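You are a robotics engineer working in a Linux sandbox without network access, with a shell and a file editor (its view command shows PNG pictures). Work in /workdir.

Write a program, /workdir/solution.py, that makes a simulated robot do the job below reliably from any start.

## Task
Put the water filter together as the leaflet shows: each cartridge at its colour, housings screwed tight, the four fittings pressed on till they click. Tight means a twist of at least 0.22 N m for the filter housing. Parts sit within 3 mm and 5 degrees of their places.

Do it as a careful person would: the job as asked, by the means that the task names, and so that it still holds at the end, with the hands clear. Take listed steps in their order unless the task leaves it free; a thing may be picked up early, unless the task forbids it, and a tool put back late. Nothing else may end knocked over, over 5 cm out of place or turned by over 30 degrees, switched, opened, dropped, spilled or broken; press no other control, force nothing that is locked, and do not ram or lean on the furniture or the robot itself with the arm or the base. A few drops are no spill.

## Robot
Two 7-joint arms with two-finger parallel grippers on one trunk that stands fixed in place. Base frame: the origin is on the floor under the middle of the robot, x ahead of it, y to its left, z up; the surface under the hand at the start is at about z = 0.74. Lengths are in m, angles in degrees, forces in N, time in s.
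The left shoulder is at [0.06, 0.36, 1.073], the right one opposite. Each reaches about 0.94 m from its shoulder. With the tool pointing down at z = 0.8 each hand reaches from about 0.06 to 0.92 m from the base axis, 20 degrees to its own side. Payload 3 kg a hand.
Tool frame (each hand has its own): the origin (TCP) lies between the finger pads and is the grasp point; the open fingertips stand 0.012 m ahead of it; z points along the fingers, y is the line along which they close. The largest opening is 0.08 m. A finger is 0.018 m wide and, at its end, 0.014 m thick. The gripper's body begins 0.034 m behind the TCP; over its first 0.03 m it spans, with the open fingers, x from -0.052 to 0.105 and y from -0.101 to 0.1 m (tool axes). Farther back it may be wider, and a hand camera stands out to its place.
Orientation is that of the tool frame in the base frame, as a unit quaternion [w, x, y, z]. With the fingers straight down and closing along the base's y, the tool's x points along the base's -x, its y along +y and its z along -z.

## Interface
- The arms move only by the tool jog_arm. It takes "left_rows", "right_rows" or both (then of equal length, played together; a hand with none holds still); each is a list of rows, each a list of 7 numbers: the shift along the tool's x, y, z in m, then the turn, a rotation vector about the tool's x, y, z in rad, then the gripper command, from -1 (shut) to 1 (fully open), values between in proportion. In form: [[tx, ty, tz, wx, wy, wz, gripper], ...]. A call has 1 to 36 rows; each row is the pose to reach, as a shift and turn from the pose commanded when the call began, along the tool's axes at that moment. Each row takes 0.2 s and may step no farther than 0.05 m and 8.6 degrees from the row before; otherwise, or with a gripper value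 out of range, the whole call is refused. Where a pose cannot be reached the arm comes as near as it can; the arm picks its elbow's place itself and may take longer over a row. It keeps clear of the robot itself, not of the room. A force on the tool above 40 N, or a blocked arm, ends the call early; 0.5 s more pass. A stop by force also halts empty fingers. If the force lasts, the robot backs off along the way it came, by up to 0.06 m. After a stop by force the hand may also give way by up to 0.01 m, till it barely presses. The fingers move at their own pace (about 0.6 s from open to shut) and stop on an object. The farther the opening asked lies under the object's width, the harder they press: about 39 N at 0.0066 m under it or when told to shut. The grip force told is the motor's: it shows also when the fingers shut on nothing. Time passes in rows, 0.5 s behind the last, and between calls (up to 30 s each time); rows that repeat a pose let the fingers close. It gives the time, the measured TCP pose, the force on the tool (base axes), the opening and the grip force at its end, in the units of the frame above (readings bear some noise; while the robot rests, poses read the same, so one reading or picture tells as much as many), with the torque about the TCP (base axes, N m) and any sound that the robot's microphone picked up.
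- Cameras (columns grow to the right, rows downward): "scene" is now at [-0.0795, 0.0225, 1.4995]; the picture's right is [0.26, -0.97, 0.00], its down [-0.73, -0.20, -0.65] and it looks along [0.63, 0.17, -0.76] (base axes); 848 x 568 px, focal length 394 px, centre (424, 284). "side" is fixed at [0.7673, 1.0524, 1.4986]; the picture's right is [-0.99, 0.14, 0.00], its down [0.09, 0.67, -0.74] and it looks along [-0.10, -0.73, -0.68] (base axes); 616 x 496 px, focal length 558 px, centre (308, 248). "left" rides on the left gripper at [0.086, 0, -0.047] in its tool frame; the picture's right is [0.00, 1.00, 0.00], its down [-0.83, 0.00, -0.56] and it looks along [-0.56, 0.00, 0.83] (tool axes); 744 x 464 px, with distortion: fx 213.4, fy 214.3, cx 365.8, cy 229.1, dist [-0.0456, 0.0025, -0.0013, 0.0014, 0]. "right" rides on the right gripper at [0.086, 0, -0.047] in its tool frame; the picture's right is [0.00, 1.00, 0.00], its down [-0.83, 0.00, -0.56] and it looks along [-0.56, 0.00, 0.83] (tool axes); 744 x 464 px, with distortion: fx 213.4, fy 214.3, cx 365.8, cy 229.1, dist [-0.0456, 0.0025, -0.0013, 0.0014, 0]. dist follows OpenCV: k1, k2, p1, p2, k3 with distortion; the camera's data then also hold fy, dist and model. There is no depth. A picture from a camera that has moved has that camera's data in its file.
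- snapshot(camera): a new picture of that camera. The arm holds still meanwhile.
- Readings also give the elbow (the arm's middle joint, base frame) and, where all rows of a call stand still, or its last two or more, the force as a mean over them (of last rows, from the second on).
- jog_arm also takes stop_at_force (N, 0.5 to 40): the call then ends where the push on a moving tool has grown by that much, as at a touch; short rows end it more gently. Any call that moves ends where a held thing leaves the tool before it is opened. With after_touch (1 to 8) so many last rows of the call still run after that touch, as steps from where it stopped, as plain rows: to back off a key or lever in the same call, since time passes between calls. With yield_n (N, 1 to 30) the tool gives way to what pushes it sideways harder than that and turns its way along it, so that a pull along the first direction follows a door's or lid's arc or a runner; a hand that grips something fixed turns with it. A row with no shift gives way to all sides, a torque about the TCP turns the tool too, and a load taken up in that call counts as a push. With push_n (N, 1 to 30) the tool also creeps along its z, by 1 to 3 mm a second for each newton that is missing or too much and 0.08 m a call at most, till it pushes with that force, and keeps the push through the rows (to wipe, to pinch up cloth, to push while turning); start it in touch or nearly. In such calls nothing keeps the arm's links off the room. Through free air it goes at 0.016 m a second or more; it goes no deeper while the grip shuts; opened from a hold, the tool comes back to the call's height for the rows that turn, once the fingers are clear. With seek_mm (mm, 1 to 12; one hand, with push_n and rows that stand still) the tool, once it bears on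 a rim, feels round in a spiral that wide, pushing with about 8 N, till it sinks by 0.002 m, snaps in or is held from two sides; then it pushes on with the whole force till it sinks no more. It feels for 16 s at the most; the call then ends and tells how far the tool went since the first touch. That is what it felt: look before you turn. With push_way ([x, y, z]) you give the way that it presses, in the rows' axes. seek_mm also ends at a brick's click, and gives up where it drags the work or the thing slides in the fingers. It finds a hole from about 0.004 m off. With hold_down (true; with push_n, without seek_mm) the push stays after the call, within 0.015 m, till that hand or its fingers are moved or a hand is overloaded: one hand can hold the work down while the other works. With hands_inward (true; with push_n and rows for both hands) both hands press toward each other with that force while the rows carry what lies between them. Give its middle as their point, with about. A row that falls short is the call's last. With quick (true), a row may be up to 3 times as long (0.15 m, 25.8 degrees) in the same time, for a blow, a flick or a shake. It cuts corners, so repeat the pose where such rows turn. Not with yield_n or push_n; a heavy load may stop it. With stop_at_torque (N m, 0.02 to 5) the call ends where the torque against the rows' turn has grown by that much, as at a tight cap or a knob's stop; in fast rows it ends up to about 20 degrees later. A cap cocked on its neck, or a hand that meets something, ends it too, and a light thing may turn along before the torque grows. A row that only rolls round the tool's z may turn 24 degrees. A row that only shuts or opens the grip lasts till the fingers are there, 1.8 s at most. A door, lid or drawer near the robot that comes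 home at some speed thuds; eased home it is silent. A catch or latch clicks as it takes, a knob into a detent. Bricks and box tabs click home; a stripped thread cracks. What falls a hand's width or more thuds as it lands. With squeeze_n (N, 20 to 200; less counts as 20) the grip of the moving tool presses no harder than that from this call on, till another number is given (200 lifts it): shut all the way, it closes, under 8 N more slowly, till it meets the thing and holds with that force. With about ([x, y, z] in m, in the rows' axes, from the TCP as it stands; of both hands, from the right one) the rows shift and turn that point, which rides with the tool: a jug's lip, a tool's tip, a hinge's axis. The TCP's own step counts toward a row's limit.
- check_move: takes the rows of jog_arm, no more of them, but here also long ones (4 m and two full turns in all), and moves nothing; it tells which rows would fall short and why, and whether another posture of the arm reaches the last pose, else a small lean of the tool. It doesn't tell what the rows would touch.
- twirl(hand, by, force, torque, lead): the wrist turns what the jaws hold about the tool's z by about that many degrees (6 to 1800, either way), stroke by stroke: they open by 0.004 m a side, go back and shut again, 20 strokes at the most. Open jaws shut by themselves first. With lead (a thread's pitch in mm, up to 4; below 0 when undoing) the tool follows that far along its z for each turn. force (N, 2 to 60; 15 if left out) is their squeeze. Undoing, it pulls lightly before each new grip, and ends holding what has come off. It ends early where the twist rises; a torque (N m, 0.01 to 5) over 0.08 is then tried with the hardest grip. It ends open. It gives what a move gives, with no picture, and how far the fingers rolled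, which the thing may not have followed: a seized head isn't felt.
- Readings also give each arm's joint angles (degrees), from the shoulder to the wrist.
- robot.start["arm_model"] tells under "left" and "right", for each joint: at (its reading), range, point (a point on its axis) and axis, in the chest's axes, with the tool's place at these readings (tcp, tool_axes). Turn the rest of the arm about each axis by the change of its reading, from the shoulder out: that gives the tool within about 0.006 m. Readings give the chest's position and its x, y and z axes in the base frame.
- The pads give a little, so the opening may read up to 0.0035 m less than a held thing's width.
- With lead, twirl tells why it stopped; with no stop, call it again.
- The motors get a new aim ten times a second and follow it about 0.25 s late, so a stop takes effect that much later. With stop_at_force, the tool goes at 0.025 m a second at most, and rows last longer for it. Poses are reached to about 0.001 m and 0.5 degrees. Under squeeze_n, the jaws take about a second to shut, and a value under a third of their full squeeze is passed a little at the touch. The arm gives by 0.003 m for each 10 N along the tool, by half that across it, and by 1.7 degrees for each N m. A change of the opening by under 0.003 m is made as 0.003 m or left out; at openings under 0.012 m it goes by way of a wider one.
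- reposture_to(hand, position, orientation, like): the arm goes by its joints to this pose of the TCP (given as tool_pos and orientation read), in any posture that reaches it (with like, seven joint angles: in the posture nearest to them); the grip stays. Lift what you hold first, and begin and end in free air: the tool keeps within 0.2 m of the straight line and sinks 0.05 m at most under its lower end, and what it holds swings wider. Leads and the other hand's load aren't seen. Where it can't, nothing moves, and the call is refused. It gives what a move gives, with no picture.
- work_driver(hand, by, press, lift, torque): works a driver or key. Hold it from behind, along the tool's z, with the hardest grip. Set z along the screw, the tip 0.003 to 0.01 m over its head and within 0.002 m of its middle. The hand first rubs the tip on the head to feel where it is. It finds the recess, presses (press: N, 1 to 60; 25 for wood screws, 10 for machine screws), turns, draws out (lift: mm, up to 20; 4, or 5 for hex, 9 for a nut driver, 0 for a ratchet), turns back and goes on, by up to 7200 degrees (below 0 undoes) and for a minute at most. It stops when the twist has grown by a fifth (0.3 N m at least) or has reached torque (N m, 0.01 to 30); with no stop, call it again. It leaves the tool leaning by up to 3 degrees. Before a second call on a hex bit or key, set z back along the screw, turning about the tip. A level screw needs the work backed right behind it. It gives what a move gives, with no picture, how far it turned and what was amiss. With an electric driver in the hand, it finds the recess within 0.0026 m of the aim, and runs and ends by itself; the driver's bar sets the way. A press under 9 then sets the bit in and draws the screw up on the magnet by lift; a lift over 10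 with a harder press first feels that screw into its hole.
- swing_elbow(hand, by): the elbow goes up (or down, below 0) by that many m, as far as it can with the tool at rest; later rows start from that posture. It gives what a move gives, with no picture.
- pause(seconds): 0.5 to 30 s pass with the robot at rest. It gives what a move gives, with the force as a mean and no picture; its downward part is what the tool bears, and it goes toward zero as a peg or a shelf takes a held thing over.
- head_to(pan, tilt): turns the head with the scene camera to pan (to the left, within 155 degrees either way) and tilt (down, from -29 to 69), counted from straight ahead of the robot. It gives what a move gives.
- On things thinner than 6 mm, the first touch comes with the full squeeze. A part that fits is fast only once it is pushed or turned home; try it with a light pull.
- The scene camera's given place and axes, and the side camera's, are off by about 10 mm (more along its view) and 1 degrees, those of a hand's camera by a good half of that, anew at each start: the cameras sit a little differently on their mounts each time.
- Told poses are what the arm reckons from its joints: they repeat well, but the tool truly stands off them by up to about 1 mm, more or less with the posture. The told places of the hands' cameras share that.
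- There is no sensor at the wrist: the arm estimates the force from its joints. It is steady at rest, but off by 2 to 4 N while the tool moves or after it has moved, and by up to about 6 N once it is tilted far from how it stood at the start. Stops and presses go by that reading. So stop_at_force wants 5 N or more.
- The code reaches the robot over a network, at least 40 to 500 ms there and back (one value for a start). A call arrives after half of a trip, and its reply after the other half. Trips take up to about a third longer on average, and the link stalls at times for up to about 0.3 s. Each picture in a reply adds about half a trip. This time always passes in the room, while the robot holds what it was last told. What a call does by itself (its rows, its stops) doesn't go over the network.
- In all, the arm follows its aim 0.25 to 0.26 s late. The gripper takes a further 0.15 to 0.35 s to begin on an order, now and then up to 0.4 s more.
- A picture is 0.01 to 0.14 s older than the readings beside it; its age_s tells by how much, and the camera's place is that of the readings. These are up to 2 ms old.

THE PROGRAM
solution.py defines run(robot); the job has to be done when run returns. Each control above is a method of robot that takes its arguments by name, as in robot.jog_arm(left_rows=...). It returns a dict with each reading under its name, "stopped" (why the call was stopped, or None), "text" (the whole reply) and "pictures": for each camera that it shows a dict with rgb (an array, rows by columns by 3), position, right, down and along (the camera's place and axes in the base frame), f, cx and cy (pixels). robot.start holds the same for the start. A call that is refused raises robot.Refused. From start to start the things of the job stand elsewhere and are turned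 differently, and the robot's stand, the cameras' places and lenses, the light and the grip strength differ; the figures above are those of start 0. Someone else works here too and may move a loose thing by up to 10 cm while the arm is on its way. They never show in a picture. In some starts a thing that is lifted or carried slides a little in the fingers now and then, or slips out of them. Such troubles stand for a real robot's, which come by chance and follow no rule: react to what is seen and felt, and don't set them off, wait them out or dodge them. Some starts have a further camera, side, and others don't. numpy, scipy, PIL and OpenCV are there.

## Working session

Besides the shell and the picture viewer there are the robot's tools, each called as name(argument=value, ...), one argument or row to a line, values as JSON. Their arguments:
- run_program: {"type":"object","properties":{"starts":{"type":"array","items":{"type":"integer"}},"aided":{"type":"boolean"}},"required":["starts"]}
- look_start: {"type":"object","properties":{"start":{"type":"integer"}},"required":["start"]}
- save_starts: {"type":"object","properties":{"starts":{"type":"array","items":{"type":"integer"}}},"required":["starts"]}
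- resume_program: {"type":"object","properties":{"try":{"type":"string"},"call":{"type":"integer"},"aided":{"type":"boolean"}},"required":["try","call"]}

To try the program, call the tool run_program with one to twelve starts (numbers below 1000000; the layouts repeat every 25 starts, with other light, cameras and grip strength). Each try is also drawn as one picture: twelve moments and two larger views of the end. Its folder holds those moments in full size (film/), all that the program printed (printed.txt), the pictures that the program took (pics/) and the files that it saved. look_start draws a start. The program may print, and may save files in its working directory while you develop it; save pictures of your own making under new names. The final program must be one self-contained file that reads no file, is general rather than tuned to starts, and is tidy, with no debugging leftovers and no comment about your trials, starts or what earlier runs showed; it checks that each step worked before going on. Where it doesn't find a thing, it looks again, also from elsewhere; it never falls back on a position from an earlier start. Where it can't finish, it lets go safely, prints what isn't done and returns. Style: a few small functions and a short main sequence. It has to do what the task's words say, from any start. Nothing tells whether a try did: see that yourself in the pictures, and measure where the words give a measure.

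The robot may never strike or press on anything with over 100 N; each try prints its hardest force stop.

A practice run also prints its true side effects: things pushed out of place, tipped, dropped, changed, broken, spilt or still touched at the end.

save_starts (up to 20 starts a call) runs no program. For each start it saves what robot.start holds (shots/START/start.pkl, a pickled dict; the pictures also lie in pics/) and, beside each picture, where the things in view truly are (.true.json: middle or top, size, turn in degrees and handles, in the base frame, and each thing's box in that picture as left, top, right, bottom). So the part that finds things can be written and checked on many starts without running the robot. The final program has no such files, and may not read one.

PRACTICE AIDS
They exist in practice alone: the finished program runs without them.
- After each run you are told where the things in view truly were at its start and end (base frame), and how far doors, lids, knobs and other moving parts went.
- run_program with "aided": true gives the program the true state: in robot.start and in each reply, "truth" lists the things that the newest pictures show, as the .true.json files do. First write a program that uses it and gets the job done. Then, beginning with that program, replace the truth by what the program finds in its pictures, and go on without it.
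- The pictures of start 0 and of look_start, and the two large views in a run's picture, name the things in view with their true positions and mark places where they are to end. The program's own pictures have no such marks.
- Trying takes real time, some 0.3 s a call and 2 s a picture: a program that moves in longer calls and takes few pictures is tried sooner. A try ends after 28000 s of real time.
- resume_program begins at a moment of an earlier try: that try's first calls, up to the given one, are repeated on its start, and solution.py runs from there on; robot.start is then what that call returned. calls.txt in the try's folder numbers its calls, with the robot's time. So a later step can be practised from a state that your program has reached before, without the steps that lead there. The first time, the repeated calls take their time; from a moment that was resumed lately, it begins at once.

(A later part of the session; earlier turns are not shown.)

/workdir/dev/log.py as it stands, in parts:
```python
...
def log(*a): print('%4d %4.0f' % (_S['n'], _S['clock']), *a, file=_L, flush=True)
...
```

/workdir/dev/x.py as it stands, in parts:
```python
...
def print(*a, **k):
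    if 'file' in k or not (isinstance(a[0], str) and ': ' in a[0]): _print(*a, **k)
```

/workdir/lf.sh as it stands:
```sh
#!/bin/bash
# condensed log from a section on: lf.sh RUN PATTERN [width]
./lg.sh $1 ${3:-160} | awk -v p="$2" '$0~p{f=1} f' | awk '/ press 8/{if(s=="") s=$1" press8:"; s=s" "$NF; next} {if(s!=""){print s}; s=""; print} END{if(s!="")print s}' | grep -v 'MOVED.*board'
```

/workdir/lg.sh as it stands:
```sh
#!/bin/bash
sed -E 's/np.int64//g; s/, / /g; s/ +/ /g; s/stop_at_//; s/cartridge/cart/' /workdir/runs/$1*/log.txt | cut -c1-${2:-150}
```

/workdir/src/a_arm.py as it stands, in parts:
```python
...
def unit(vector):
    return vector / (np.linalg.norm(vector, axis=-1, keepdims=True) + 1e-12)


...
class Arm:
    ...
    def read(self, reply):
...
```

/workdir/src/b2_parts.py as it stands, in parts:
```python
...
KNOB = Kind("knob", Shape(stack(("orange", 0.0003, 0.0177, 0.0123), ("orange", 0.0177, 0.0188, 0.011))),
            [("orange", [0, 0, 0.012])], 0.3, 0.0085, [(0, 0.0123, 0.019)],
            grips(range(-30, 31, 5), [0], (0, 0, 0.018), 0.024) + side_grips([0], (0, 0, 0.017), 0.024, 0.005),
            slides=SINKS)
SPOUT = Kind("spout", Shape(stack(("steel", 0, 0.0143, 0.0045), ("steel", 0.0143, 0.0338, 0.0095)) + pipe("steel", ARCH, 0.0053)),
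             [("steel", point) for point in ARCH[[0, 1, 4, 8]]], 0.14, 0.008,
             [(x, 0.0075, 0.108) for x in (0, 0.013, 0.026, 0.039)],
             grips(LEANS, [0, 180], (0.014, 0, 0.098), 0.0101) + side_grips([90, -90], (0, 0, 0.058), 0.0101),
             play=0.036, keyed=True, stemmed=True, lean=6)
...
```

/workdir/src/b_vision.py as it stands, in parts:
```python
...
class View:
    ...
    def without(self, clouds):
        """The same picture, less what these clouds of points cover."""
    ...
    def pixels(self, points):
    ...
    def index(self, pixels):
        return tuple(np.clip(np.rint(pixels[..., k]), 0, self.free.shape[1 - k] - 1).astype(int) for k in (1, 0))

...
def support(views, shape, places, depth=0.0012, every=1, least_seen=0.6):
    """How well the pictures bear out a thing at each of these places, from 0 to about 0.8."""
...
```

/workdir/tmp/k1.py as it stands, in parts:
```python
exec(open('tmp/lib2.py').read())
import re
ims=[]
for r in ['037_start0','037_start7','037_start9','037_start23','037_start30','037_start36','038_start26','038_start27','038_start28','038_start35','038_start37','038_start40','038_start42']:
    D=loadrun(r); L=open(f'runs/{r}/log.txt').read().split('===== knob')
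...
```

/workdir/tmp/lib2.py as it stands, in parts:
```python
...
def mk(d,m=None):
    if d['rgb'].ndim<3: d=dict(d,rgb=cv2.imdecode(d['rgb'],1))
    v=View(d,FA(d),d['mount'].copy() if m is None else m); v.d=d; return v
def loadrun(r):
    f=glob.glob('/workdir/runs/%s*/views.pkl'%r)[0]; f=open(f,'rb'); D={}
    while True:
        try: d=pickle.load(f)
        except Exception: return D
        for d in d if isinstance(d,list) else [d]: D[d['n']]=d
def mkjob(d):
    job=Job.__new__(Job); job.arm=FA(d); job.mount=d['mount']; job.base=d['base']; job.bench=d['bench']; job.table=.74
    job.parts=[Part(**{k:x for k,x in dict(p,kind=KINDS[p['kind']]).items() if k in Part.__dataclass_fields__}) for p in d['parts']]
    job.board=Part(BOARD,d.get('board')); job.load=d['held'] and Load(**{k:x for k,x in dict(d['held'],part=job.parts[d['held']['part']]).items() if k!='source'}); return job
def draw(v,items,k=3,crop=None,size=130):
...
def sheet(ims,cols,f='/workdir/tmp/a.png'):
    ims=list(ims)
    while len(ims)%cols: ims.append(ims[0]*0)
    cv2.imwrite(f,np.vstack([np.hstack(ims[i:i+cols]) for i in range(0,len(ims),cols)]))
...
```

View /workdir/tmp/a.png

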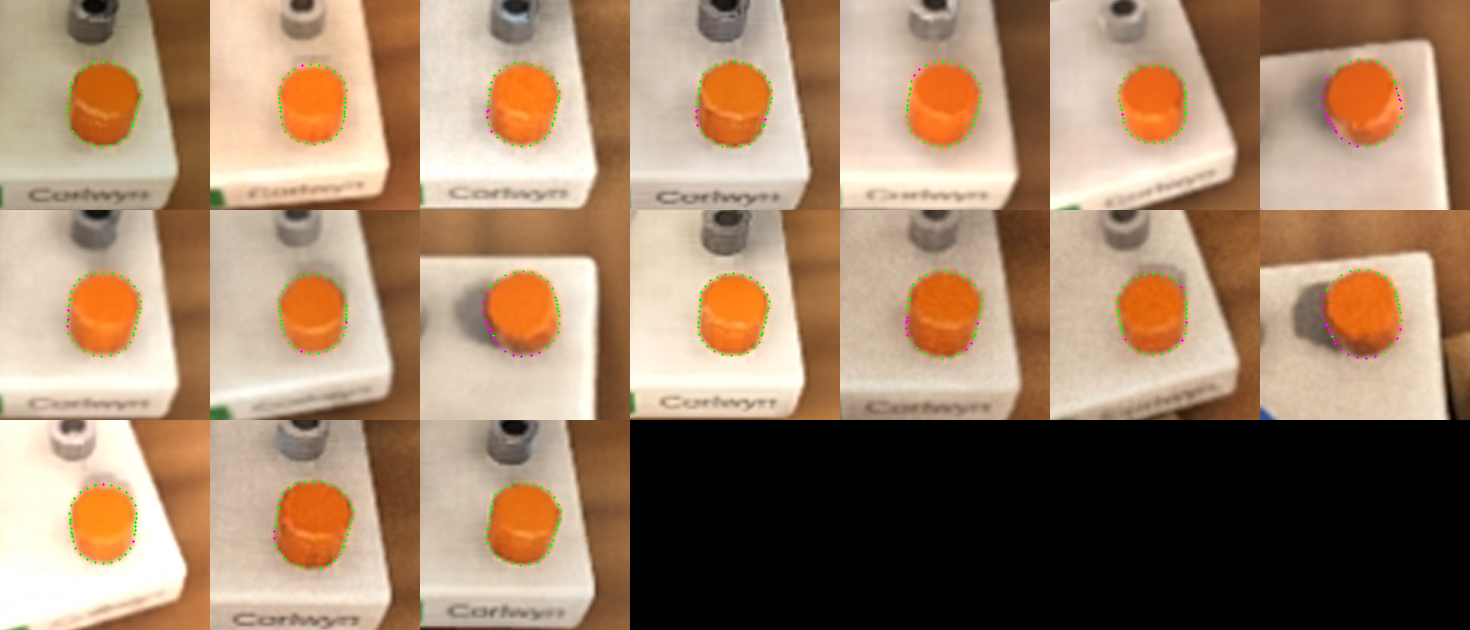

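```bash
cd /workdir; cat > tmp/k2.py <<'E'
exec(open('tmp/lib2.py').read())
import re
def hues(image): return -np.diff(np.log(image + 0.04), axis=-1)
for r in ['037_start0','037_start7','037_start23','037_start30','038_start26','038_start27','038_start28','038_start33','038_start35','038_start37','038_start40','038_start42']:
    D=loadrun(r); out=[]
    for k,d in D.items():
        T=[t for t in d['truth'] if 'knob' in t['name']]
        if not T or d['part']!='knob' or T[0]['tilt']>5: continue
        v=mk(d); rgb=cv2.GaussianBlur(v.rgb,(0,0),.7)
        sample = rgb[::4, ::4].reshape(-1, 3); sample = sample[np.linalg.norm(hues(sample / 255) - 0.05, axis=-1) < 0.2]
        white = np.median(sample[sample[:, 1] >= np.percentile(sample[:, 1], 75)], 0)
        c=np.array(T[0]['centre']); ix=v.index(v.pixels(c+[0,0,.0095])); ix2=v.index(v.pixels(c+.012*unit((v.eye-c)*[1,1,0])))
        out.append('%d top %s %.2f side %s %.2f held %d'%(k,hues(rgb/white)[ix].round(2),v.paints[2][ix],hues(rgb/white)[ix2].round(2),v.paints[2][ix2],bool(d['held'])))
    print(r,white); print('  '+'\n  '.join(out[:1]+out[2:6]))
E
python tmp/k2.py
```

```text
037_start0 [204.5843 196.3002 171.9958]
  475 top [0.65 1.5 ] 0.84 side [0.72 1.2 ] 1.00 held 0
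  486 top [0.88 1.66] 0.96 side [0.75 1.88] 0.77 held 1
  489 top [0.89 1.53] 0.99 side [0.71 1.4 ] 0.94 held 1
  498 top [0.67 1.73] 0.75 side [0.7  1.12] 1.00 held 0
037_start7 [254.6489 254.1977 234.6155]
  585 top [0.64 1.38] 0.89 side [0.8  1.31] 1.00 held 0
  596 top [0.43 0.34] 0.04 side [0.7  1.42] 0.93 held 1
  599 top [0.23 0.03] 0.00 side [0.66 1.3 ] 0.94 held 1
  608 top [0.69 1.34] 0.95 side [0.78 1.18] 0.99 held 0
  611 top [0.69 1.34] 0.95 side [0.76 0.99] 0.91 held 0
037_start23 [254.2853 254.0905 252.4057]
  491 top [0.48 1.37] 0.67 side [0.72 1.07] 0.99 held 0
  501 top [0.79 1.23] 1.00 side [0.67 1.42] 0.90 held 1
  504 top [0.84 1.11] 0.93 side [0.67 1.16] 0.99 held 1
  522 top [0.7  1.38] 0.94 side [0.67 1.05] 0.99 held 0
037_start30 [227.467  213.7004 197.5545]
  479 top [0.6  1.45] 0.80 side [0.64 1.23] 0.95 held 0
  490 top [0.78 1.39] 0.98 side [0.76 1.6 ] 0.90 held 1
  493 top [0.82 1.34] 1.00 side [0.7  1.06] 0.99 held 1
  502 top [0.61 1.43] 0.82 side [0.63 1.02] 0.95 held 0
038_start26 [240.5865 223.1362 205.0967]
  1725 top [0.75 1.35] 0.98 side [0.71 1.34] 0.97 held 0
  1740 top [0.77 1.19] 1.00 side [0.77 1.23] 1.00 held 0
  1743 top [0.73 1.22] 1.00 side [0.82 1.33] 1.00 held 0
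  1745 top [0.77 1.19] 1.00 side [0.84 1.39] 1.00 held 0
  1748 top [0.75 1.12] 0.99 side [0.81 1.16] 0.97 held 0
038_start27 [245.9794 239.5696 228.5108]
  927 top [0.67 1.43] 0.89 side [0.72 1.17] 1.00 held 0
  942 top [0.55 0.93] 0.80 side [0.87 1.23] 0.97 held 0
  945 top [0.55 1.31] 0.81 side [0.79 1.46] 0.97 held 0
  948 top [0.61 1.38] 0.85 side [0.79 1.47] 0.97 held 0
  951 top [0.55 1.33] 0.79 side [0.83 1.49] 0.98 held 0
038_start28 [235.2491 221.5104 204.5867]
  1384 top [0.71 1.57] 0.87 side [0.73 1.22] 1.00 held 0
  1395 top [0.83 1.52] 0.98 side [0.76 1.61] 0.90 held 1
  1403 top [0.58 1.34] 0.83 side [0.73 1.56] 0.90 held 0
  1406 top [0.5  1.28] 0.75 side [0.65 1.25] 0.96 held 0
  1409 top [0.58 1.39] 0.81 side [0.8  1.58] 0.94 held 0
038_start33 [180.0718 168.6916 158.7086]
  2175 top [0.73 1.43] 0.95 side [0.79 1.37] 0.99 held 0
  2185 top [-0.05 -0.13] 0.00 side [0.82 1.2 ] 0.98 held 1
  2196 top [0.71 0.82] 0.67 side [0.83 1.21] 0.98 held 0
  2199 top [0.72 1.47] 0.93 side [0.75 1.34] 0.98 held 0
  2201 top [0.73 1.39] 0.96 side [0.77 1.47] 0.96 held 0
038_start35 [216.8506 201.1356 183.0347]
  793 top [0.61 1.36] 0.86 side [0.72 1.3 ] 0.98 held 0
  804 top [0.73 1.1 ] 0.99 side [0.78 1.81] 0.84 held 1
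  807 top [0.68 0.79] 0.62 side [0.76 1.31] 0.99 held 1
  831 top [0.67 1.55] 0.84 side [0.69 0.99] 0.94 held 0
  834 top [0.67 1.62] 0.80 side [0.68 0.93] 0.86 held 0
038_start37 [254.8404 254.8312 253.6028]
  929 top [0.46 1.35] 0.64 side [0.72 1.3 ] 0.98 held 0
  944 top [0.46 1.02] 0.76 side [0.96 1.31] 0.95 held 0
  947 top [0.52 1.39] 0.72 side [0.81 1.27] 1.00 held 0
  950 top [0.42 1.41] 0.54 side [0.86 1.38] 1.00 held 0
  953 top [0.43 1.29] 0.63 side [0.91 1.35] 0.99 held 0
038_start40 [238.6231 221.4819 204.3616]
  866 top [0.63 1.35] 0.89 side [0.74 1.35] 0.98 held 0
  877 top [0.2  0.03] 0.00 side [0.73 1.34] 0.98 held 1
  880 top [ 0.12 -0.07] 0.00 side [0.75 1.38] 0.97 held 1
  892 top [0.71 1.26] 0.99 side [0.65 0.91] 0.84 held 0
038_start42 [232.198  221.1928 206.1647]
  880 top [0.64 1.41] 0.87 side [0.7  1.22] 0.99 held 0
  891 top [0.81 1.38] 1.00 side [0.77 1.49] 0.95 held 1
  894 top [0.85 1.26] 0.99 side [0.71 1.06] 0.99 held 1
  906 top [0.64 1.37] 0.89 side [0.65 1.05] 0.98 held 0
```

```bash
cd /workdir; ./lf.sh 038*33 "===== knob" 170 | head -24; ./lf.sh 038*27 "===== stopper" 170 | head -44; grep -h -A12 "===== knob" runs/03[78]*/log.txt | grep " load " | cut -c1-90
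```

```text
2172 2885 ===== knob [-0.162 0.0238 0 0]
2172 2885 plan [0.0 15.0 0.0 0.0 0.018 0.024] pick [-30.0 15.0] False 1s
2175 2889 sight knob ok [0.7000 0.5048 0.7485 0 0 0] [0.71] err [-1.0 -0.2 -0.0] tilt 0
2177 2890 sight knob ok [0.6996 0.5049 0.7485 0 0 0] [0.82] err [-1.4 -0.1 -0.0] tilt 0
2182 2898 taken 0.0237 0.0237 dz -0.0
2185 2903 MOVED sediment cart [0.45 0.237 0.759] -171.0 90 from [0.632 0.483 0.759]
2185 2903 MOVED mineral cart [0.296 0.141 0.767] -151.0 88 from [0.546 0.333 0.767]
2185 2903 TROUBLE <run_path>.Trouble: it sits askew in the hand
2190 press8: -0.1
2196 2922 base ok [0.6572 0.2934 0.774 53.619] [0.58] err [-1.2 0.2 0.0] yaw 0.6 tilt 0
2196 2922 plan [0.0 15.0 0.0 0.0 0.018 0.024] pick [-30.0 15.0] False 1s
2199 2927 sight knob ok [0.7001 0.5034 0.7485 -30 0 0] [0.73] err [-0.9 -0.6 -0.0] tilt 0
2201 2929 sight knob ok [0.6998 0.5035 0.7485 -30 0 0] [0.87] err [-1.2 -0.5 -0.0] tilt 0
2206 2936 taken 0.0237 0.0237 dz -0.2
2209 2942 TROUBLE <run_path>.Trouble: it sits askew in the hand
2214 press8: 0.1
2220 2961 base ok [0.6572 0.2932 0.774 53.6442] [0.61] err [-1.2 0.0 0.0] yaw 0.6 tilt 0
2220 2961 plan [0.0 15.0 0.0 0.0 0.018 0.024] pick [-30.0 15.0] False 1s
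2223 2966 sight knob ok [0.7008 0.5017 0.7485 -30 0 0] [0.73] err [-1.2 -0.3 -0.0] tilt 0
2225 2967 sight knob ok [0.7003 0.5020 0.7485 -30 0 0] [0.86] err [-1.7 0.0 -0.0] tilt 0
2230 2975 taken 0.0237 0.0237 dz 0.1
2233 2981 TROUBLE <run_path>.Trouble: it sits askew in the hand
2238 press8: 0.0
2244 3000 base ok [0.657 0.2932 0.774 53.6192] [0.6] err [-1.4 -0.0 0.0] yaw 0.6 tilt 0
 545 842 ===== stopper [0.158 0.0237 0 0]
 545 842 plan [0.0 30.0 0.0 0.0 0.03 0.016] pick [-10.0 30.0] False 1s
 548 848 sight stopper ok [0.7449 0.5181 0.7485 0 0 0] [0.53] err [0.9 -0.9 -0.0] tilt 0
 550 849 sight stopper ok [0.7441 0.5186 0.7485 0 0 0] [0.62] err [0.1 -0.4 -0.0] tilt 0
 555 857 taken 0.0167 0.0167 dz 0.3
 559 863 load ok ([0.52] 'err [0.8 1.0 -0.1] tilt 0') 0.0167 
 559 863 base SHIFTED [0.6511 0.2814 0.774 39.7441] [0.17] err [-0.0 -0.2 0.0] yaw -0.3 tilt 0
 562 868 DROPPED at [0.757 0.4 0.833]
 562 868 TROUBLE <run_path>.Trouble: emulated: left the tool
 568 876 MOVED drain stopper [0.757 0.401 0.789] 118.0 0 from [0.708 0.458 0.805]
 568 876 base ok [0.6512 0.2813 0.774 39.7717] [0.38] err [0.1 -0.2 0.0] yaw -0.2 tilt 0
 568 876 HUNT stopper
 580 892 sight stopper NO [0.7519 0.3926 0.7971 48 -78 70] [0.11 0.02 0.19] err [3.7 1.3 4.6] tilt 0
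 592 911 sight stopper NO [0.7464 0.4065 0.7971 328 56 89] [0.35 0.11 0.18] err [0.5 -1.4 4.6] tilt 0
 605 931 sight stopper NO [0.7826 0.3985 0.7444 288 71 23] [0.3 -0.0 -0.01] err [29.6 -14.9 -41.1] tilt 0
 615 946 sight stopper NO [0.7826 0.3985 0.7444 288 71 23] [0.32 -0.02 -0.0] err [29.6 -14.9 -41.1] tilt 0
 625 962 sight stopper NO [0.7718 0.4010 0.7611 40 -67 80] [-0.06 0.0 0.29] err [24.8 8.4 -31.4] tilt 0
 635 978 sight stopper ok [0.7731 0.3867 0.7883 136 -47 -51] [0.34 0.33 0.3] err [6.8 -5.7 3.9] tilt 0
 635 978 found [0.7731 0.3867 0.7883 136 -47 -51] 10s
 635 978 plan [0.0 -30.0 0.0 0.0 0.03 0.016] pick [-46.0 40.0] False 6s
 638 989 sight stopper ok [0.7716 0.3889 0.7883 136 -47 -51] [0.58] err [5.3 -3.5 3.9] tilt 0
 640 991 sight stopper ok [0.7720 0.3878 0.7883 136 -47 -51] [0.34] err [5.7 -4.6 3.9] tilt 0
 645 998 taken 0.0173 0.0167 dz 0.2
 650 1010 TROUBLE <run_path>.Trouble: it sits askew in the hand
656 press8: 9.9
 662 1031 base ok [0.6514 0.2816 0.774 39.783] [0.39] err [0.3 0.0 0.0] yaw -0.2 tilt 0
 662 1031 plan [0.0 -35.0 0.0 0.0 0.03 0.016] pick [-46.0 35.0] False 6s
 665 1041 sight stopper ok [0.7709 0.3887 0.7883 -53 -47 -51] [0.6] err [3.6 -3.7 3.9] tilt 0
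 667 1042 sight stopper NO [0.7709 0.3887 0.7883 -53 -47 -51] [0.3] err [3.6 -3.7 3.9] tilt 0
 667 1042 sight stopper NO [0.7849 0.3827 0.7883 -53 -47 -51] [0.03] err [17.6 -9.7 3.9] tilt 0
 667 1042 HUNT stopper
 684 1068 sight stopper NO [0.7540 0.3921 0.7971 56 -87 59] [0.09 0.08 0.24] err [3.3 1.9 4.6] tilt 0
 694 1084 sight stopper NO [0.7699 0.4131 0.7846 256 87 -22] [0.1 0.03 0.12] err [8.6 -1.0 -4.4] tilt 0
 704 1100 sight stopper NO [0.7701 0.4014 0.7864 200 26 -70] [0.19 0.24 0.08] err [-0.2 -4.1 0.9] tilt 0
 714 1116 sight stopper NO [0.7701 0.3994 0.7864 200 26 -70] [0.15 0.08 0.1] err [-0.2 -6.1 0.9] tilt 0
 727 1136 sight stopper NO [0.7946 0.3650 0.7504 120 -65 -38] [0.36 0.0 0.0] err [30.1 -24.7 -35.1] tilt 0
 737 1152 sight stopper NO [0.7847 0.4003 0.7444 280 74 13] [0.34 -0.0 -0.02] err [29.0 -13.5 -41.1] tilt 0
 747 1168 sight stopper NO [0.8105 0.3828 0.7486 184 6 -90] [0.27 -0.0 0.0] err [39.0 -19.1 -40.4] tilt 0
 757 1184 sight stopper NO [0.7847 0.4003 0.7444 280 74 13] [0.32 -0.0 -0.01] err [29.0 -13.5 -41.1] tilt 0
 773 1210 sight stopper NO [0.7619 0.3789 0.7392 0 0 0] [-0.03 0.12 -0.0] err [3.9 -22.1 -36.3] tilt 0
 789 1234 sight stopper NO [0.7837 0.3668 0.7666 104 -87 -22] [0.1 -0.09 -0.0] err [22.5 -21.1 -22.4] tilt 0
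 799 1250 sight stopper NO [0.7656 0.4120 0.7864 256 73 -18] [0.09 0.06 0.2] err [4.5 -1.7 0.9] tilt 0
 809 1266 sight stopper NONE
 819 1282 sight stopper NO [0.7482 0.4166 0.7924 312 56 50] [0.07 0.11 0.15] err [-1.1 5.9 6.9] tilt 0
 486  912   load ok ([0.51], 'err [0.7, 0.2, 1.3] tilt 0') 0.0238 
 489  916   load ok ([0.4], 'err [0.3, -0.0, 1.0] tilt 0') 0.0238 
 501  973   load ok ([0.68], 'err [-0.3, -0.2, 0.4] tilt 1') 0.0237 
 504  977   load ok ([0.54], 'err [-0.1, 0.1, 0.2] tilt 1') 0.0237 
 490  891   load ok ([0.49], 'err [0.3, 0.2, 0.5] tilt 1') 0.0236 
 493  895   load ok ([0.42], 'err [0.1, 0.7, 0.5] tilt 0') 0.0236 
 596 1142   load ok ([0.38], 'err [0.0, -0.2, 1.0] tilt 0') 0.0234 
 599 1146   load ok ([0.57], 'err [0.0, 0.1, 0.6] tilt 0') 0.0234 
1395 2199   load ok ([0.44], 'err [0.5, 0.8, 1.2] tilt 0') 0.0238 
 804 1293   load ok ([0.45], 'err [0.7, 1.6, 1.2] tilt 0') 0.024 
 807 1297   load ok ([0.37], 'err [0.3, 1.0, 0.8] tilt 0') 0.024 
 877 1639   load ok ([0.5], 'err [-0.3, -0.1, 0.4] tilt 0') 0.0235 
 880 1643   load ok ([0.54], 'err [-0.7, -0.2, 0.6] tilt 0') 0.0235 
 891 1626   load ok ([0.64], 'err [-0.0, 1.0, 0.1] tilt 0') 0.0238 
 894 1629   load ok ([0.51], 'err [0.6, 1.2, 0.3] tilt 0') 0.0238 
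```

```bash
cd /workdir; cat > tmp/k3.py <<'E'
exec(open('tmp/lib2.py').read())
ims=[]
for r,k in [('038_start33',2185),('038_start33',2209),('038_start35',807),('038_start42',891)]:
    d=loadrun(r)[k]; job=mkjob(d); v=mk(d); v=v.without(v.fingers); p=d['load']
    print(r,[support([v],KNOB.shape,p,dep,least_seen=.4) for dep in (.0012,.002,.003)])
    ims.append(draw(v,[(KNOB.shape,p)],3,p[:3]+[0,0,.01],120))
sheet(ims,4)
E
python tmp/k3.py
```

```text
038_start33 [array([0.0317]), array([0.0596]), array([0.0874])]
038_start33 [array([0.0093]), array([0.009]), array([0.0209])]
038_start35 [array([0.3633]), array([0.4961]), array([0.5956])]
038_start42 [array([0.8844]), array([0.9514]), array([0.9468])]
```

View /workdir/tmp/a.png

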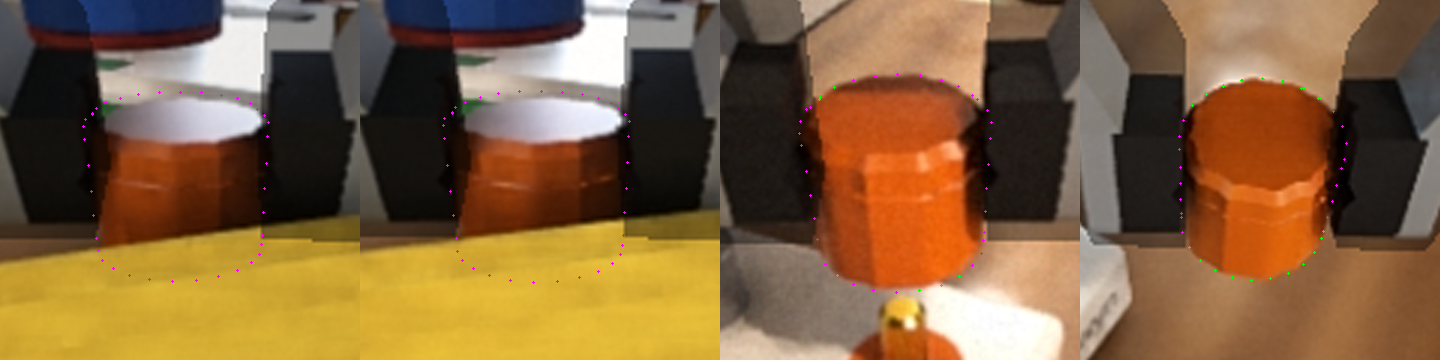

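```bash
cd /workdir; ./lf.sh 038*28 "===== stopper" 170 | head -50; echo; ./lf.sh 038*33 "===== green" 170 | head -30
```

```text
1101 1742 ===== stopper [0.158 0.0237 0 0]
1101 1742 plan [0.0 30.0 0.0 0.0 0.03 0.016] pick [-10.0 30.0] False 1s
1104 1747 sight stopper ok [0.7316 0.5707 0.7485 0 0 0] [0.53] err [-2.4 -0.3 -0.0] tilt 0
1106 1749 sight stopper ok [0.7324 0.5710 0.7485 0 0 0] [0.42] err [-1.6 0.0 -0.0] tilt 0
1111 1756 taken 0.0166 0.0166 dz 0.7
1115 1763 load ok ([0.52] 'err [0.6 0.3 0.1] tilt 0') 0.0166 
1118 1766 load ok ([0.53] 'err [0.5 0.4 0.0] tilt 0') 0.0166 
1118 1766 base ok [0.6225 0.3002 0.774 40.3886] [0.28] err [0.4 -0.4 0.0] yaw 0.4 tilt 0
1120 1769 DROPPED at [0.727 0.421 0.833]
1120 1769 TROUBLE <run_path>.Trouble: emulated: left the tool
1126 1778 MOVED drain stopper [0.727 0.421 0.789] 124.0 0 from [0.726 0.42 0.815]
1126 1778 base ok [0.6219 0.3003 0.774 40.4121] [0.48] err [-0.2 -0.3 0.0] yaw 0.4 tilt 0
1126 1778 HUNT stopper
1139 1795 sight stopper ok [0.7275 0.4214 0.7740 0 0 0] [0.42 0.46 0.57] err [0.5 0.4 -1.5] tilt 0
1139 1795 found [0.7275 0.4214 0.7740 0 0 0] 3s
1139 1795 plan [0.0 30.0 0.0 0.0 0.03 0.016] pick [-120.0 30.0] False 2s
1142 1800 sight stopper ok [0.7274 0.4204 0.7740 0 0 0] [0.61] err [0.4 -0.6 -1.5] tilt 0
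1144 1801 sight stopper ok [0.7272 0.4193 0.7740 0 0 0] [0.51] err [0.2 -1.7 -1.5] tilt 0
1149 1809 taken 0.0168 0.0168 dz -0.0
1152 1812 load ok ([0.71] 'err [-0.8 -1.4 -1.2] tilt 1') 0.0166 
1155 1814 load ok ([0.77] 'err [-0.7 -1.1 -1.4] tilt 1') 0.0166 
1155 1814 base ok [0.6223 0.3 0.774 40.4042] [0.3] err [-0.8 -0.6 0.0] yaw 0.4 tilt 0
1157 press8: 10.4 11.9
1163 1826 !! {'force': 8} the force on the tool changed by as much ['heard: snap'] [0.726 0.419 0.803] [-0.3 -0.7 1.0] 0.0166
1163 press8: -1.6
1163 1826 felt at [1.5 -0.0]
1164 1829 press 33 left -2.3
1170 1837 base ok [0.6217 0.3001 0.774 40.4158] [0.52] err [-1.4 -0.5 0.0] yaw 0.4 tilt 0
1170 1837 confirm True err [-0.4 -0.4 -0.5] tilt 0
1170 1837 ===== elbow [0.158 -0.0223 0 90]
1170 1837 plan [-90.0 15.0 0.006 0.0 0.031 0.028] pick [50.0 15.0] [0.7337 0.5699 0.7480 120 0 0] swing 0 12s
1173 1854 sight elbow ok [0.7676 0.6119 0.7480 139 0 0] [0.34] err [-0.6 -1.5 0.0] yaw -1.9 tilt 0
1175 1856 sight elbow ok [0.7676 0.6119 0.7480 141 0 0] [0.31] err [-0.7 -1.7 0.0] yaw 0.1 tilt 0
1180 1864 taken 0.0282 0.0282 dz 0.0
1184 1867 sight board ok [0.7494 0.5906 0.7480 51 0 0] [0.75] 
1184 1867 load ok ([0.22] 'err [-1.1 -1.7 -0.5] yaw 1.0 tilt 0') 0.0282 
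1186 press8: 0.0
1188 1874 plan [90.0 20.0 0.006 0.0 0.031 0.028] pick [-150.0 20.0] False swing 0 1s
1193 1882 sight elbow ok [0.7337 0.5701 0.7480 121 0 0] [0.39] err [-0.1 -0.2 0.0] yaw 1.5 tilt 0
1196 1884 sight elbow ok [0.7335 0.5695 0.7480 118 0 0] [0.31] err [-0.1 -0.7 0.0] yaw -1.2 tilt 0
1202 1894 TROUBLE <run_path>.Trouble: the fingers met something
1208 1903 base ok [0.6218 0.3004 0.774 40.421] [0.56] err [-1.2 -0.2 0.0] yaw 0.4 tilt 0
1208 1903 HUNT elbow
1220 1922 sight elbow ok [0.7329 0.5697 0.7480 120 0 0] [0.39 0.41 0.46] err [-0.9 -0.5 0.0] yaw 1.2 tilt 0
1220 1922 found [0.7329 0.5697 0.7480 120 0 0] 6s
1220 1922 plan [90.0 20.0 0.006 0.0 0.031 0.028] pick [-150.0 20.0] False swing 0 1s
1223 1928 sight elbow ok [0.7340 0.5700 0.7480 121 0 0] [0.41] err [0.2 -0.3 0.0] yaw 1.8 tilt 0
1225 1929 sight elbow ok [0.7343 0.5702 0.7480 121 0 0] [0.4] err [0.4 -0.1 0.0] yaw 2.3 tilt 0
1231 1938 TROUBLE <run_path>.Trouble: the fingers met something
1237 1947 base ok [0.6217 0.3007 0.774 40.4184] [0.54] err [-1.3 0.1 0.0] yaw 0.4 tilt 0

 282 435 ===== green cart [-0.088 0 0 0]
 282 435 plan [0.0 50.0 -0.005 0.0 0.083 0.038] pick [-10.0 50.0] False 1s
 285 440 sight green cart ok [0.9451 0.5134 0.7400 0 0 0] [0.59] err [0.1 -0.6 0.0] tilt 0
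 287 441 sight green cart ok [0.9449 0.5135 0.7400 0 0 0] [0.65] err [-0.1 -0.5 0.0] tilt 0
 292 448 taken 0.037 0.037 dz 0.0
 297 456 load ok ([0.6] 'err [-0.3 0.3 0.6] tilt 0') 0.037 
 297 456 base ok [0.686 0.2901 0.774 53.4473] [0.26] err [-0.4 -0.1 0.0] yaw 0.4 tilt 0
 300 460 load ok ([0.56] 'err [-0.1 -0.2 0.8] tilt 0') 0.037 
 300 460 base ok [0.6855 0.29 0.774 53.4406] [0.52] err [-0.9 -0.2 0.0] yaw 0.4 tilt 0
 304 463 press 32 left 22.7
 308 467 press 32 left 18.8
 312 471 press 32 left 17.5
 316 474 press 32 left 17.3
 320 478 press 32 left 18.0
 324 481 press 32 left 14.4
 328 485 press 32 left 19.0
 332 488 press 32 left 16.7
 336 492 press 32 left 17.1
 340 496 press 32 left 17.9
 344 499 press 32 left 15.7
 348 502 press 32 left 17.4
 352 506 press 32 left 16.8
 356 509 press 32 left 17.0
 360 513 press 32 left 15.4
 364 517 press 32 left 17.6
 368 520 press 32 left 14.8
 372 524 press 32 left 18.3
 376 528 press 32 left 16.8
 380 531 press 32 left 18.3
 384 534 press 32 left 17.9
```

```bash
cd /workdir; ./lf.sh 038*35 "===== spout" 170 | head -40; for s in 35 37 42; do ./lg.sh 038*$s 170 | grep -B7 -A1 SURVEY | sed -n 4,14p; done
```

```text
1076 1751 ===== spout [-0.162 -0.022 0 90]
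1076 1751 plan [180.0 0.0 0.014 0.0 0.098 0.01] pick [-39.0 6.0] False swing 0 0s
1079 1757 sight board ok [0.7673 0.6052 0.7480 51 0 0] [0.77] 
1079 1757 spout True False [0.8222 0.6734 0.7480 141 -4 -5] [0.46] err [-1.0 1.2 -1.0] yaw 0.3 tilt 5
1081 1759 sight board ok [0.7672 0.6055 0.7480 51 0 0] [0.74] 
1081 1759 spout True False [0.8217 0.6739 0.7480 141 -4 -5] [0.25] err [-1.5 1.7 -1.0] yaw 0.3 tilt 5
1086 1768 taken 0.0099 0.0099 dz 0.6
1088 1771 DROPPED at [0.803 0.689 0.879]
1088 1771 TROUBLE <run_path>.Trouble: emulated: left the tool
1093 1779 base ok [0.634 0.2942 0.774 43.7138] [0.57] err [-0.9 0.5 0.0] yaw -0.3 tilt 0
1093 1779 HUNT spout
1096 1784 sight board ok [0.7662 0.6049 0.7480 51 0 0] [0.66] 
1096 1784 spout True False [0.8214 0.6728 0.7480 141 -4 -5] [0.34] err [-1.7 0.7 -1.0] yaw 0.0 tilt 5
1096 1784 found [0.8214 0.6728 0.7480 141 -4 -5] 0s
1096 1784 plan [180.0 0.0 0.014 0.0 0.098 0.01] pick [-39.0 6.0] False swing 0 0s
1099 1788 sight board ok [0.7671 0.6051 0.7480 51 0 0] [0.75] 
1099 1788 spout True False [0.8223 0.6729 0.7480 141 -4 -5] [0.37] err [-0.9 0.8 -1.0] yaw 0.0 tilt 5
1101 1790 sight board ok [0.7672 0.6050 0.7480 51 0 0] [0.73] 
1101 1790 spout True False [0.8222 0.6730 0.7480 141 -4 -5] [0.34] err [-1.0 0.9 -1.0] yaw 0.0 tilt 5
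1106 1798 taken 0.0102 0.0102 dz 0.5
1111 1808 load ok ([0.0] 'err [-2.9 2.4 2.2] yaw -0.2 tilt 1') 0.0099 
1111 1808 base ok [0.6338 0.2944 0.774 43.7296] [0.53] err [-1.0 0.6 0.0] yaw -0.3 tilt 0
1114 1812 load SLID ([0.12] 'err [-2.1 3.1 1.3] yaw -0.2 tilt 1') 0.0099 [0.5391 0.1593 0.7982 134 -2 -2]err [2.5 -1.8 -3.8] yaw -0.2 tilt 1
1114 1812 base ok [0.6338 0.2942 0.774 43.6935] [0.6] err [-1.1 0.5 0.0] yaw -0.3 tilt 0
1116 1813 load ok ([0.27] 'err [2.9 -1.1 -3.7] yaw -0.6 tilt 3') 0.0099 
1116 1813 base ok [0.634 0.2942 0.774 43.6967] [0.54] err [-0.9 0.5 0.0] yaw -0.3 tilt 0
1118 press8: 10.3 10.3 10.1 10.2 10.2 10.1 10.1 10.1 10.0 10.3 9.9 10.0 9.9 9.9 9.8 10.1 10.1 6.6
1169 1884 felt at [-4.5 0.0]
1170 1888 press 33 left -6.2
1171 1891 press 33 left -6.5
1176 1900 press 33 left 1.7
1178 1905 press 33 left 0.9
1183 1914 press 33 left 1.4
1185 1920 press 33 left 1.7
1188 1924 TROUBLE <run_path>.Trouble: it does not click
1193 1929 MOVED spout [0.401 0.146 0.748] 98.0 94 from [0.439 0.264 0.827]
1193 1929 MOVED tap knob [0.523 0.203 0.786] -174.0 88 from [0.52 0.2 0.786]
1193 1929 base ok [0.6341 0.2945 0.774 43.708] [0.56] err [-0.8 0.7 0.0] yaw -0.3 tilt 0
1193 1929 HUNT spout
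1196 1932 sight board NO [0.7672 0.6050 0.7480 51 0 0] [0.0] 
 23 39 sight seal ok [0.4885 0.2622 0.7583 0 0 0] [0.74 0.59 0.67] err [0.5 0.2 0.3] tilt 0
--
 438 671 confirm True err [-1.1 0.8 0.0] tilt 1
 438 671 ===== housing [-0.088 0 0.004 0]
 438 671 plan [0.0 0.0 0.0 0.0 0.079 0.054] pick [-70.0 0.0] False 0s
 441 675 sight housing ok [0.3877 0.2195 0.7400 0 0 0] [0.36] err [-0.3 -0.5 0.0] tilt 0
 443 677 MOVED filter housing [0.328 0.154 0.795] -102.0 2 from [0.388 0.22 0.794]
 443 677 sight housing NO [0.3877 0.2195 0.7400 0 0 0] [-0.02] err [59.7 65.5 -1.0] tilt 2
 443 677 sight housing NO [0.5077 0.0895 0.7400 0 0 0] [0.06] err [-15.3 26.5 0.0] tilt 0
 443 677 SURVEY
 453 692 sight housing ok [0.3956 0.0450 0.7400 0 0 0] [0.28 0.35 0.09] err [-0.4 -0.0 0.0] tilt 0
 23 39 sight seal ok [0.4554 0.2837 0.7583 0 0 0] [0.74 0.6 0.65] err [-0.6 -0.3 0.3] tilt 0
--
 417 696 GIVEN UP the black cart could not be fitted
 417 696 ===== housing [-0.088 0 0.004 0]
 417 696 plan [0.0 0.0 0.0 0.0 0.079 0.054] pick [-80.0 0.0] False 0s
 420 701 sight housing ok [0.3923 0.1605 0.7400 0 0 0] [0.27] err [-0.7 -0.5 0.0] tilt 0
 422 702 MOVED filter housing [0.308 0.132 0.795] -145.0 2 from [0.393 0.161 0.794]
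 422 702 sight housing NO [0.3923 0.1605 0.7400 0 0 0] [0.0] err [84.3 28.5 -1.0] tilt 2
 422 702 sight housing ok [0.3079 0.1306 0.7400 0 0 0] [0.22] err [-0.1 -1.4 -1.0] tilt 2
 422 702 SURVEY
 432 718 sight housing ok [0.3879 0.0503 0.7400 0 0 0] [0.24 0.27 0.07] err [-1.1 -0.7 0.0] tilt 0
 23 39 sight seal ok [0.5727 0.3795 0.7583 0 0 0] [0.6 0.79 0.66] err [-0.3 -0.5 0.3] tilt 0
--
 544 876 base ok [0.6613 0.2734 0.774 39.106] [0.55] err [-0.8 -0.1 0.0] yaw 0.1 tilt 0
 544 876 ===== housing [0.088 0 0.004 0]
 544 876 plan [0.0 0.0 0.0 0.0 0.079 0.054] pick [-50.0 0.0] False 0s
 547 880 sight housing ok [0.3705 0.0934 0.7400 0 0 0] [0.34] err [0.5 -0.6 0.0] tilt 0
 549 882 MOVED filter housing [0.354 0.15 0.794] -136.0 0 from [0.37 0.094 0.794]
 549 882 sight housing NO [0.3705 0.0934 0.7400 0 0 0] [0.0] err [16.5 -56.6 0.0] tilt 0
 549 882 sight housing ok [0.3541 0.1501 0.7400 0 0 0] [0.47] err [0.1 0.1 0.0] tilt 0
 549 882 SURVEY
 559 897 sight housing ok [0.3543 0.1497 0.7400 0 0 0] [0.33 0.28 0.16] err [0.3 -0.3 0.0] tilt 0
```

```bash
cd /workdir; for d in runs/03[3-8]*; do awk '/===== spout/{f=1} f' $d/log.txt | grep -E " load |felt|press 33" | head -7 | sed -E 's/, / /g; s/ +/ /g' | cut -c1-170 | sed "s/^/${d#runs/} /"; done | head -90
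```

```text
037_start0  513 962 load ok ([0.28] 'err [-2.4 2.9 -0.0] yaw -0.7 tilt 3') 0.0104 
037_start0  516 967 load ok ([0.31] 'err [-1.6 2.3 -0.6] yaw -0.6 tilt 3') 0.0104 
037_start0  519 974 press 33 left -1.1
037_start23  537 1036 load ok ([0.27] 'err [0.8 -1.7 -2.3] yaw 0.2 tilt 3') 0.0101 
037_start23  540 1041 load ok ([0.39] 'err [1.4 -1.2 -1.9] yaw 0.1 tilt 3') 0.0101 
037_start23  621 1168 press 33 left -2.5
037_start30  517 939 load ok ([0.24] 'err [-1.4 1.0 0.6] yaw 0.6 tilt 1') 0.0103 
037_start30  520 944 load ok ([0.29] 'err [-1.4 1.0 0.4] yaw 0.2 tilt 0') 0.0103 
037_start30  523 951 press 33 left -3.4
037_start7  626 1191 load ok ([0.33] 'err [-0.7 1.3 -0.5] yaw -0.0 tilt 2') 0.0101 
037_start7  629 1196 load ok ([0.41] 'err [-0.4 0.6 -0.6] yaw -0.0 tilt 2') 0.0101 
037_start7  632 1204 press 33 left -2.5
038_start27 1198 1889 load ok ([0.27] 'err [-2.6 2.4 -0.5] yaw -0.2 tilt 2') 0.01 
038_start27 1201 1893 load ok ([0.25] 'err [-2.2 2.7 -0.7] yaw 0.4 tilt 2') 0.01 
038_start27 1225 1923 load ok ([0.06] 'err [-6.6 17.6 -12.2] yaw 32.2 tilt 12') 0.0111 
038_start27 1228 1927 load ok ([0.08] 'err [-11.0 23.1 -17.0] yaw 7.0 tilt 8') 0.0111 
038_start27 1230 1929 load ok ([0.09] 'err [-10.4 23.0 -17.2] yaw 7.1 tilt 8') 0.0111 
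038_start27 1232 1930 load ok ([0.12] 'err [-10.5 22.4 -16.6] yaw 7.2 tilt 8') 0.0111 
038_start27 1234 1931 load ok ([0.15] 'err [-10.7 23.0 -16.5] yaw 7.2 tilt 8') 0.0111 
038_start33 2353 3191 load SLID ([0.16] 'err [-1.3 0.9 0.2] yaw -0.1 tilt 1') 0.0102 [0.4825 0.2211 0.7625 144 -1 -2]err [-0.9 -0.1 -1.2] yaw -0.1 tilt 1
038_start35 1111 1808 load ok ([0.0] 'err [-2.9 2.4 2.2] yaw -0.2 tilt 1') 0.0099 
038_start35 1114 1812 load SLID ([0.12] 'err [-2.1 3.1 1.3] yaw -0.2 tilt 1') 0.0099 [0.5391 0.1593 0.7982 134 -2 -2]err [2.5 -1.8 -3.8] yaw -0.2 tilt 1
038_start35 1116 1813 load ok ([0.27] 'err [2.9 -1.1 -3.7] yaw -0.6 tilt 3') 0.0099 
038_start35 1169 1884 felt at [-4.5 0.0]
038_start35 1170 1888 press 33 left -6.2
038_start35 1171 1891 press 33 left -6.5
038_start35 1176 1900 press 33 left 1.7
038_start37 1001 1834 load SLID ([0.17] 'err [-1.3 0.4 -0.0] yaw 0.3 tilt 0') 0.0102 [0.4510 0.2534 0.7747 136 -2 -1]err [-0.2 -0.7 -1.9] yaw 0.3 tilt 0
038_start37 1004 1838 load ok ([0.35] 'err [-0.6 -1.5 -1.7] yaw 0.6 tilt 2') 0.0102 
038_start37 1007 1845 press 33 left -4.9
038_start40  939 1766 load SLID ([0.01] 'err [-1.3 -1.6 -11.1] yaw 108.9 tilt 96') 0.0095 [0.4118 0.1242 0.7874 150 82 -47]err [-1.4 -2.2 -5.1] yaw 108.9 tilt 96
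038_start40  941 1768 load ok ([0.11] 'err [-0.7 -1.7 -4.6] yaw 94.4 tilt 91') 0.0095 
038_start40  961 1816 load ok ([0.23] 'err [-1.7 0.0 0.3] yaw 0.8 tilt 3') 0.0099 
038_start40  964 1821 load ok ([0.15] 'err [-1.2 0.1 -0.0] yaw 0.3 tilt 3') 0.0099 
038_start42  921 1672 load ok ([0.25] 'err [-1.5 2.1 -0.7] yaw 0.1 tilt 3') 0.0099 
038_start42  944 1703 load ok ([0.21] 'err [-2.9 2.6 -0.2] yaw -0.1 tilt 4') 0.0099 
038_start42  947 1707 load ok ([0.2] 'err [-2.9 2.3 -0.1] yaw -0.1 tilt 4') 0.0099 
038_start42  950 1714 press 33 left -3.4
```

```bash
cd /workdir; cat > tmp/k4.py <<'E'
exec(open('tmp/lib2.py').read())
ims=[]
for r,ks in [('038_start35',(1111,1114)),('037_start23',(537,540)),('038_start42',(944,947)),('038_start37',(1001,1004)),('037_start0',(513,516))]:
  D=loadrun(r)
  for k in ks:
    d=D[k]; job=mkjob(d); v=mk(d); p=d['load']
    T=[t for t in d['truth'] if 'spout' in t['name']][0]; print(r,k,p,T['centre'],T['size'],T['tilt'])
    ims.append(draw(v,[(SPOUT.shape,p)],3,p[:3]+[0,0,.045],170)[:,120:390])
sheet(ims,5)
E
python tmp/k4.py;  ./lf.sh 037*23 "===== spout" 300 | tail -9
```

```text
038_start35 1111 [  0.4477   0.2545   0.7752 133.8436   0.0605  -0.1503] [0.439, 0.264, 0.827] [0.019, 0.053, 0.106] 1
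038_start35 1114 [  0.5325   0.1662   0.8023 133.8436   0.0605  -0.1503] [0.523, 0.175, 0.855] [0.019, 0.053, 0.106] 1
037_start23 537 [  0.4879   0.2552   0.7677 132.203    0.1048  -0.0464] [0.476, 0.269, 0.824] [0.019, 0.053, 0.106] 3
037_start23 540 [  0.5696   0.1647   0.8021 132.0983   0.2094  -0.093 ] [0.557, 0.178, 0.858] [0.019, 0.053, 0.106] 3
038_start42 944 [  0.4465   0.2537   0.7758 128.8674  -0.0473  -0.1473] [0.439, 0.264, 0.83] [0.019, 0.053, 0.106] 4
038_start42 947 [  0.5245   0.1594   0.8019 128.8674  -0.0473  -0.1473] [0.517, 0.17, 0.856] [0.019, 0.053, 0.106] 4
038_start37 1001 [  0.4486   0.2558   0.776  136.312   -0.2128   0.0853] [0.438, 0.267, 0.83] [0.019, 0.053, 0.106] 0
038_start37 1004 [  0.5373   0.1721   0.8023 136.5651  -0.0197   0.0947] [0.526, 0.185, 0.858] [0.019, 0.053, 0.106] 2
037_start0 513 [  0.462    0.2572   0.7639 130.3455  -0.1593   0.2599] [0.454, 0.267, 0.818] [0.019, 0.053, 0.106] 3
037_start0 516 [  0.5422   0.1638   0.8023 130.4124   0.1579  -0.1371] [0.533, 0.174, 0.857] [0.019, 0.053, 0.106] 3
 626 1175 MOVED filter base [0.675 0.285 0.765] -137.0 0 from [0.671 0.287 0.765]
 626 1175 MOVED carbon cart [0.679 0.288 0.819] 122.0 0 from [0.675 0.289 0.819]
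 626 1175 MOVED housing seal [0.614 0.228 0.776] 180.0 0 from [0.61 0.23 0.776]
 626 1175 MOVED mineral cart [0.614 0.228 0.819] 173.0 0 from [0.61 0.23 0.819]
 626 1175 MOVED filter housing [0.613 0.228 0.832] 69.0 0 from [0.609 0.23 0.832]
 626 1175 MOVED filter housing [0.678 0.288 0.832] 67.0 0 from [0.674 0.289 0.832]
 626 1175 MOVED tap knob [0.543 0.195 0.784] 145.0 0 from [0.539 0.199 0.784]
 626 1175 base ok [0.6769 0.2879 0.774 42.7448] [0.62] err [-1.0 0.2 0.0] yaw -0.3 tilt 0
 626 1175 confirm True err [-0.3 -0.1 0.0] yaw -0.3 tilt 0
```

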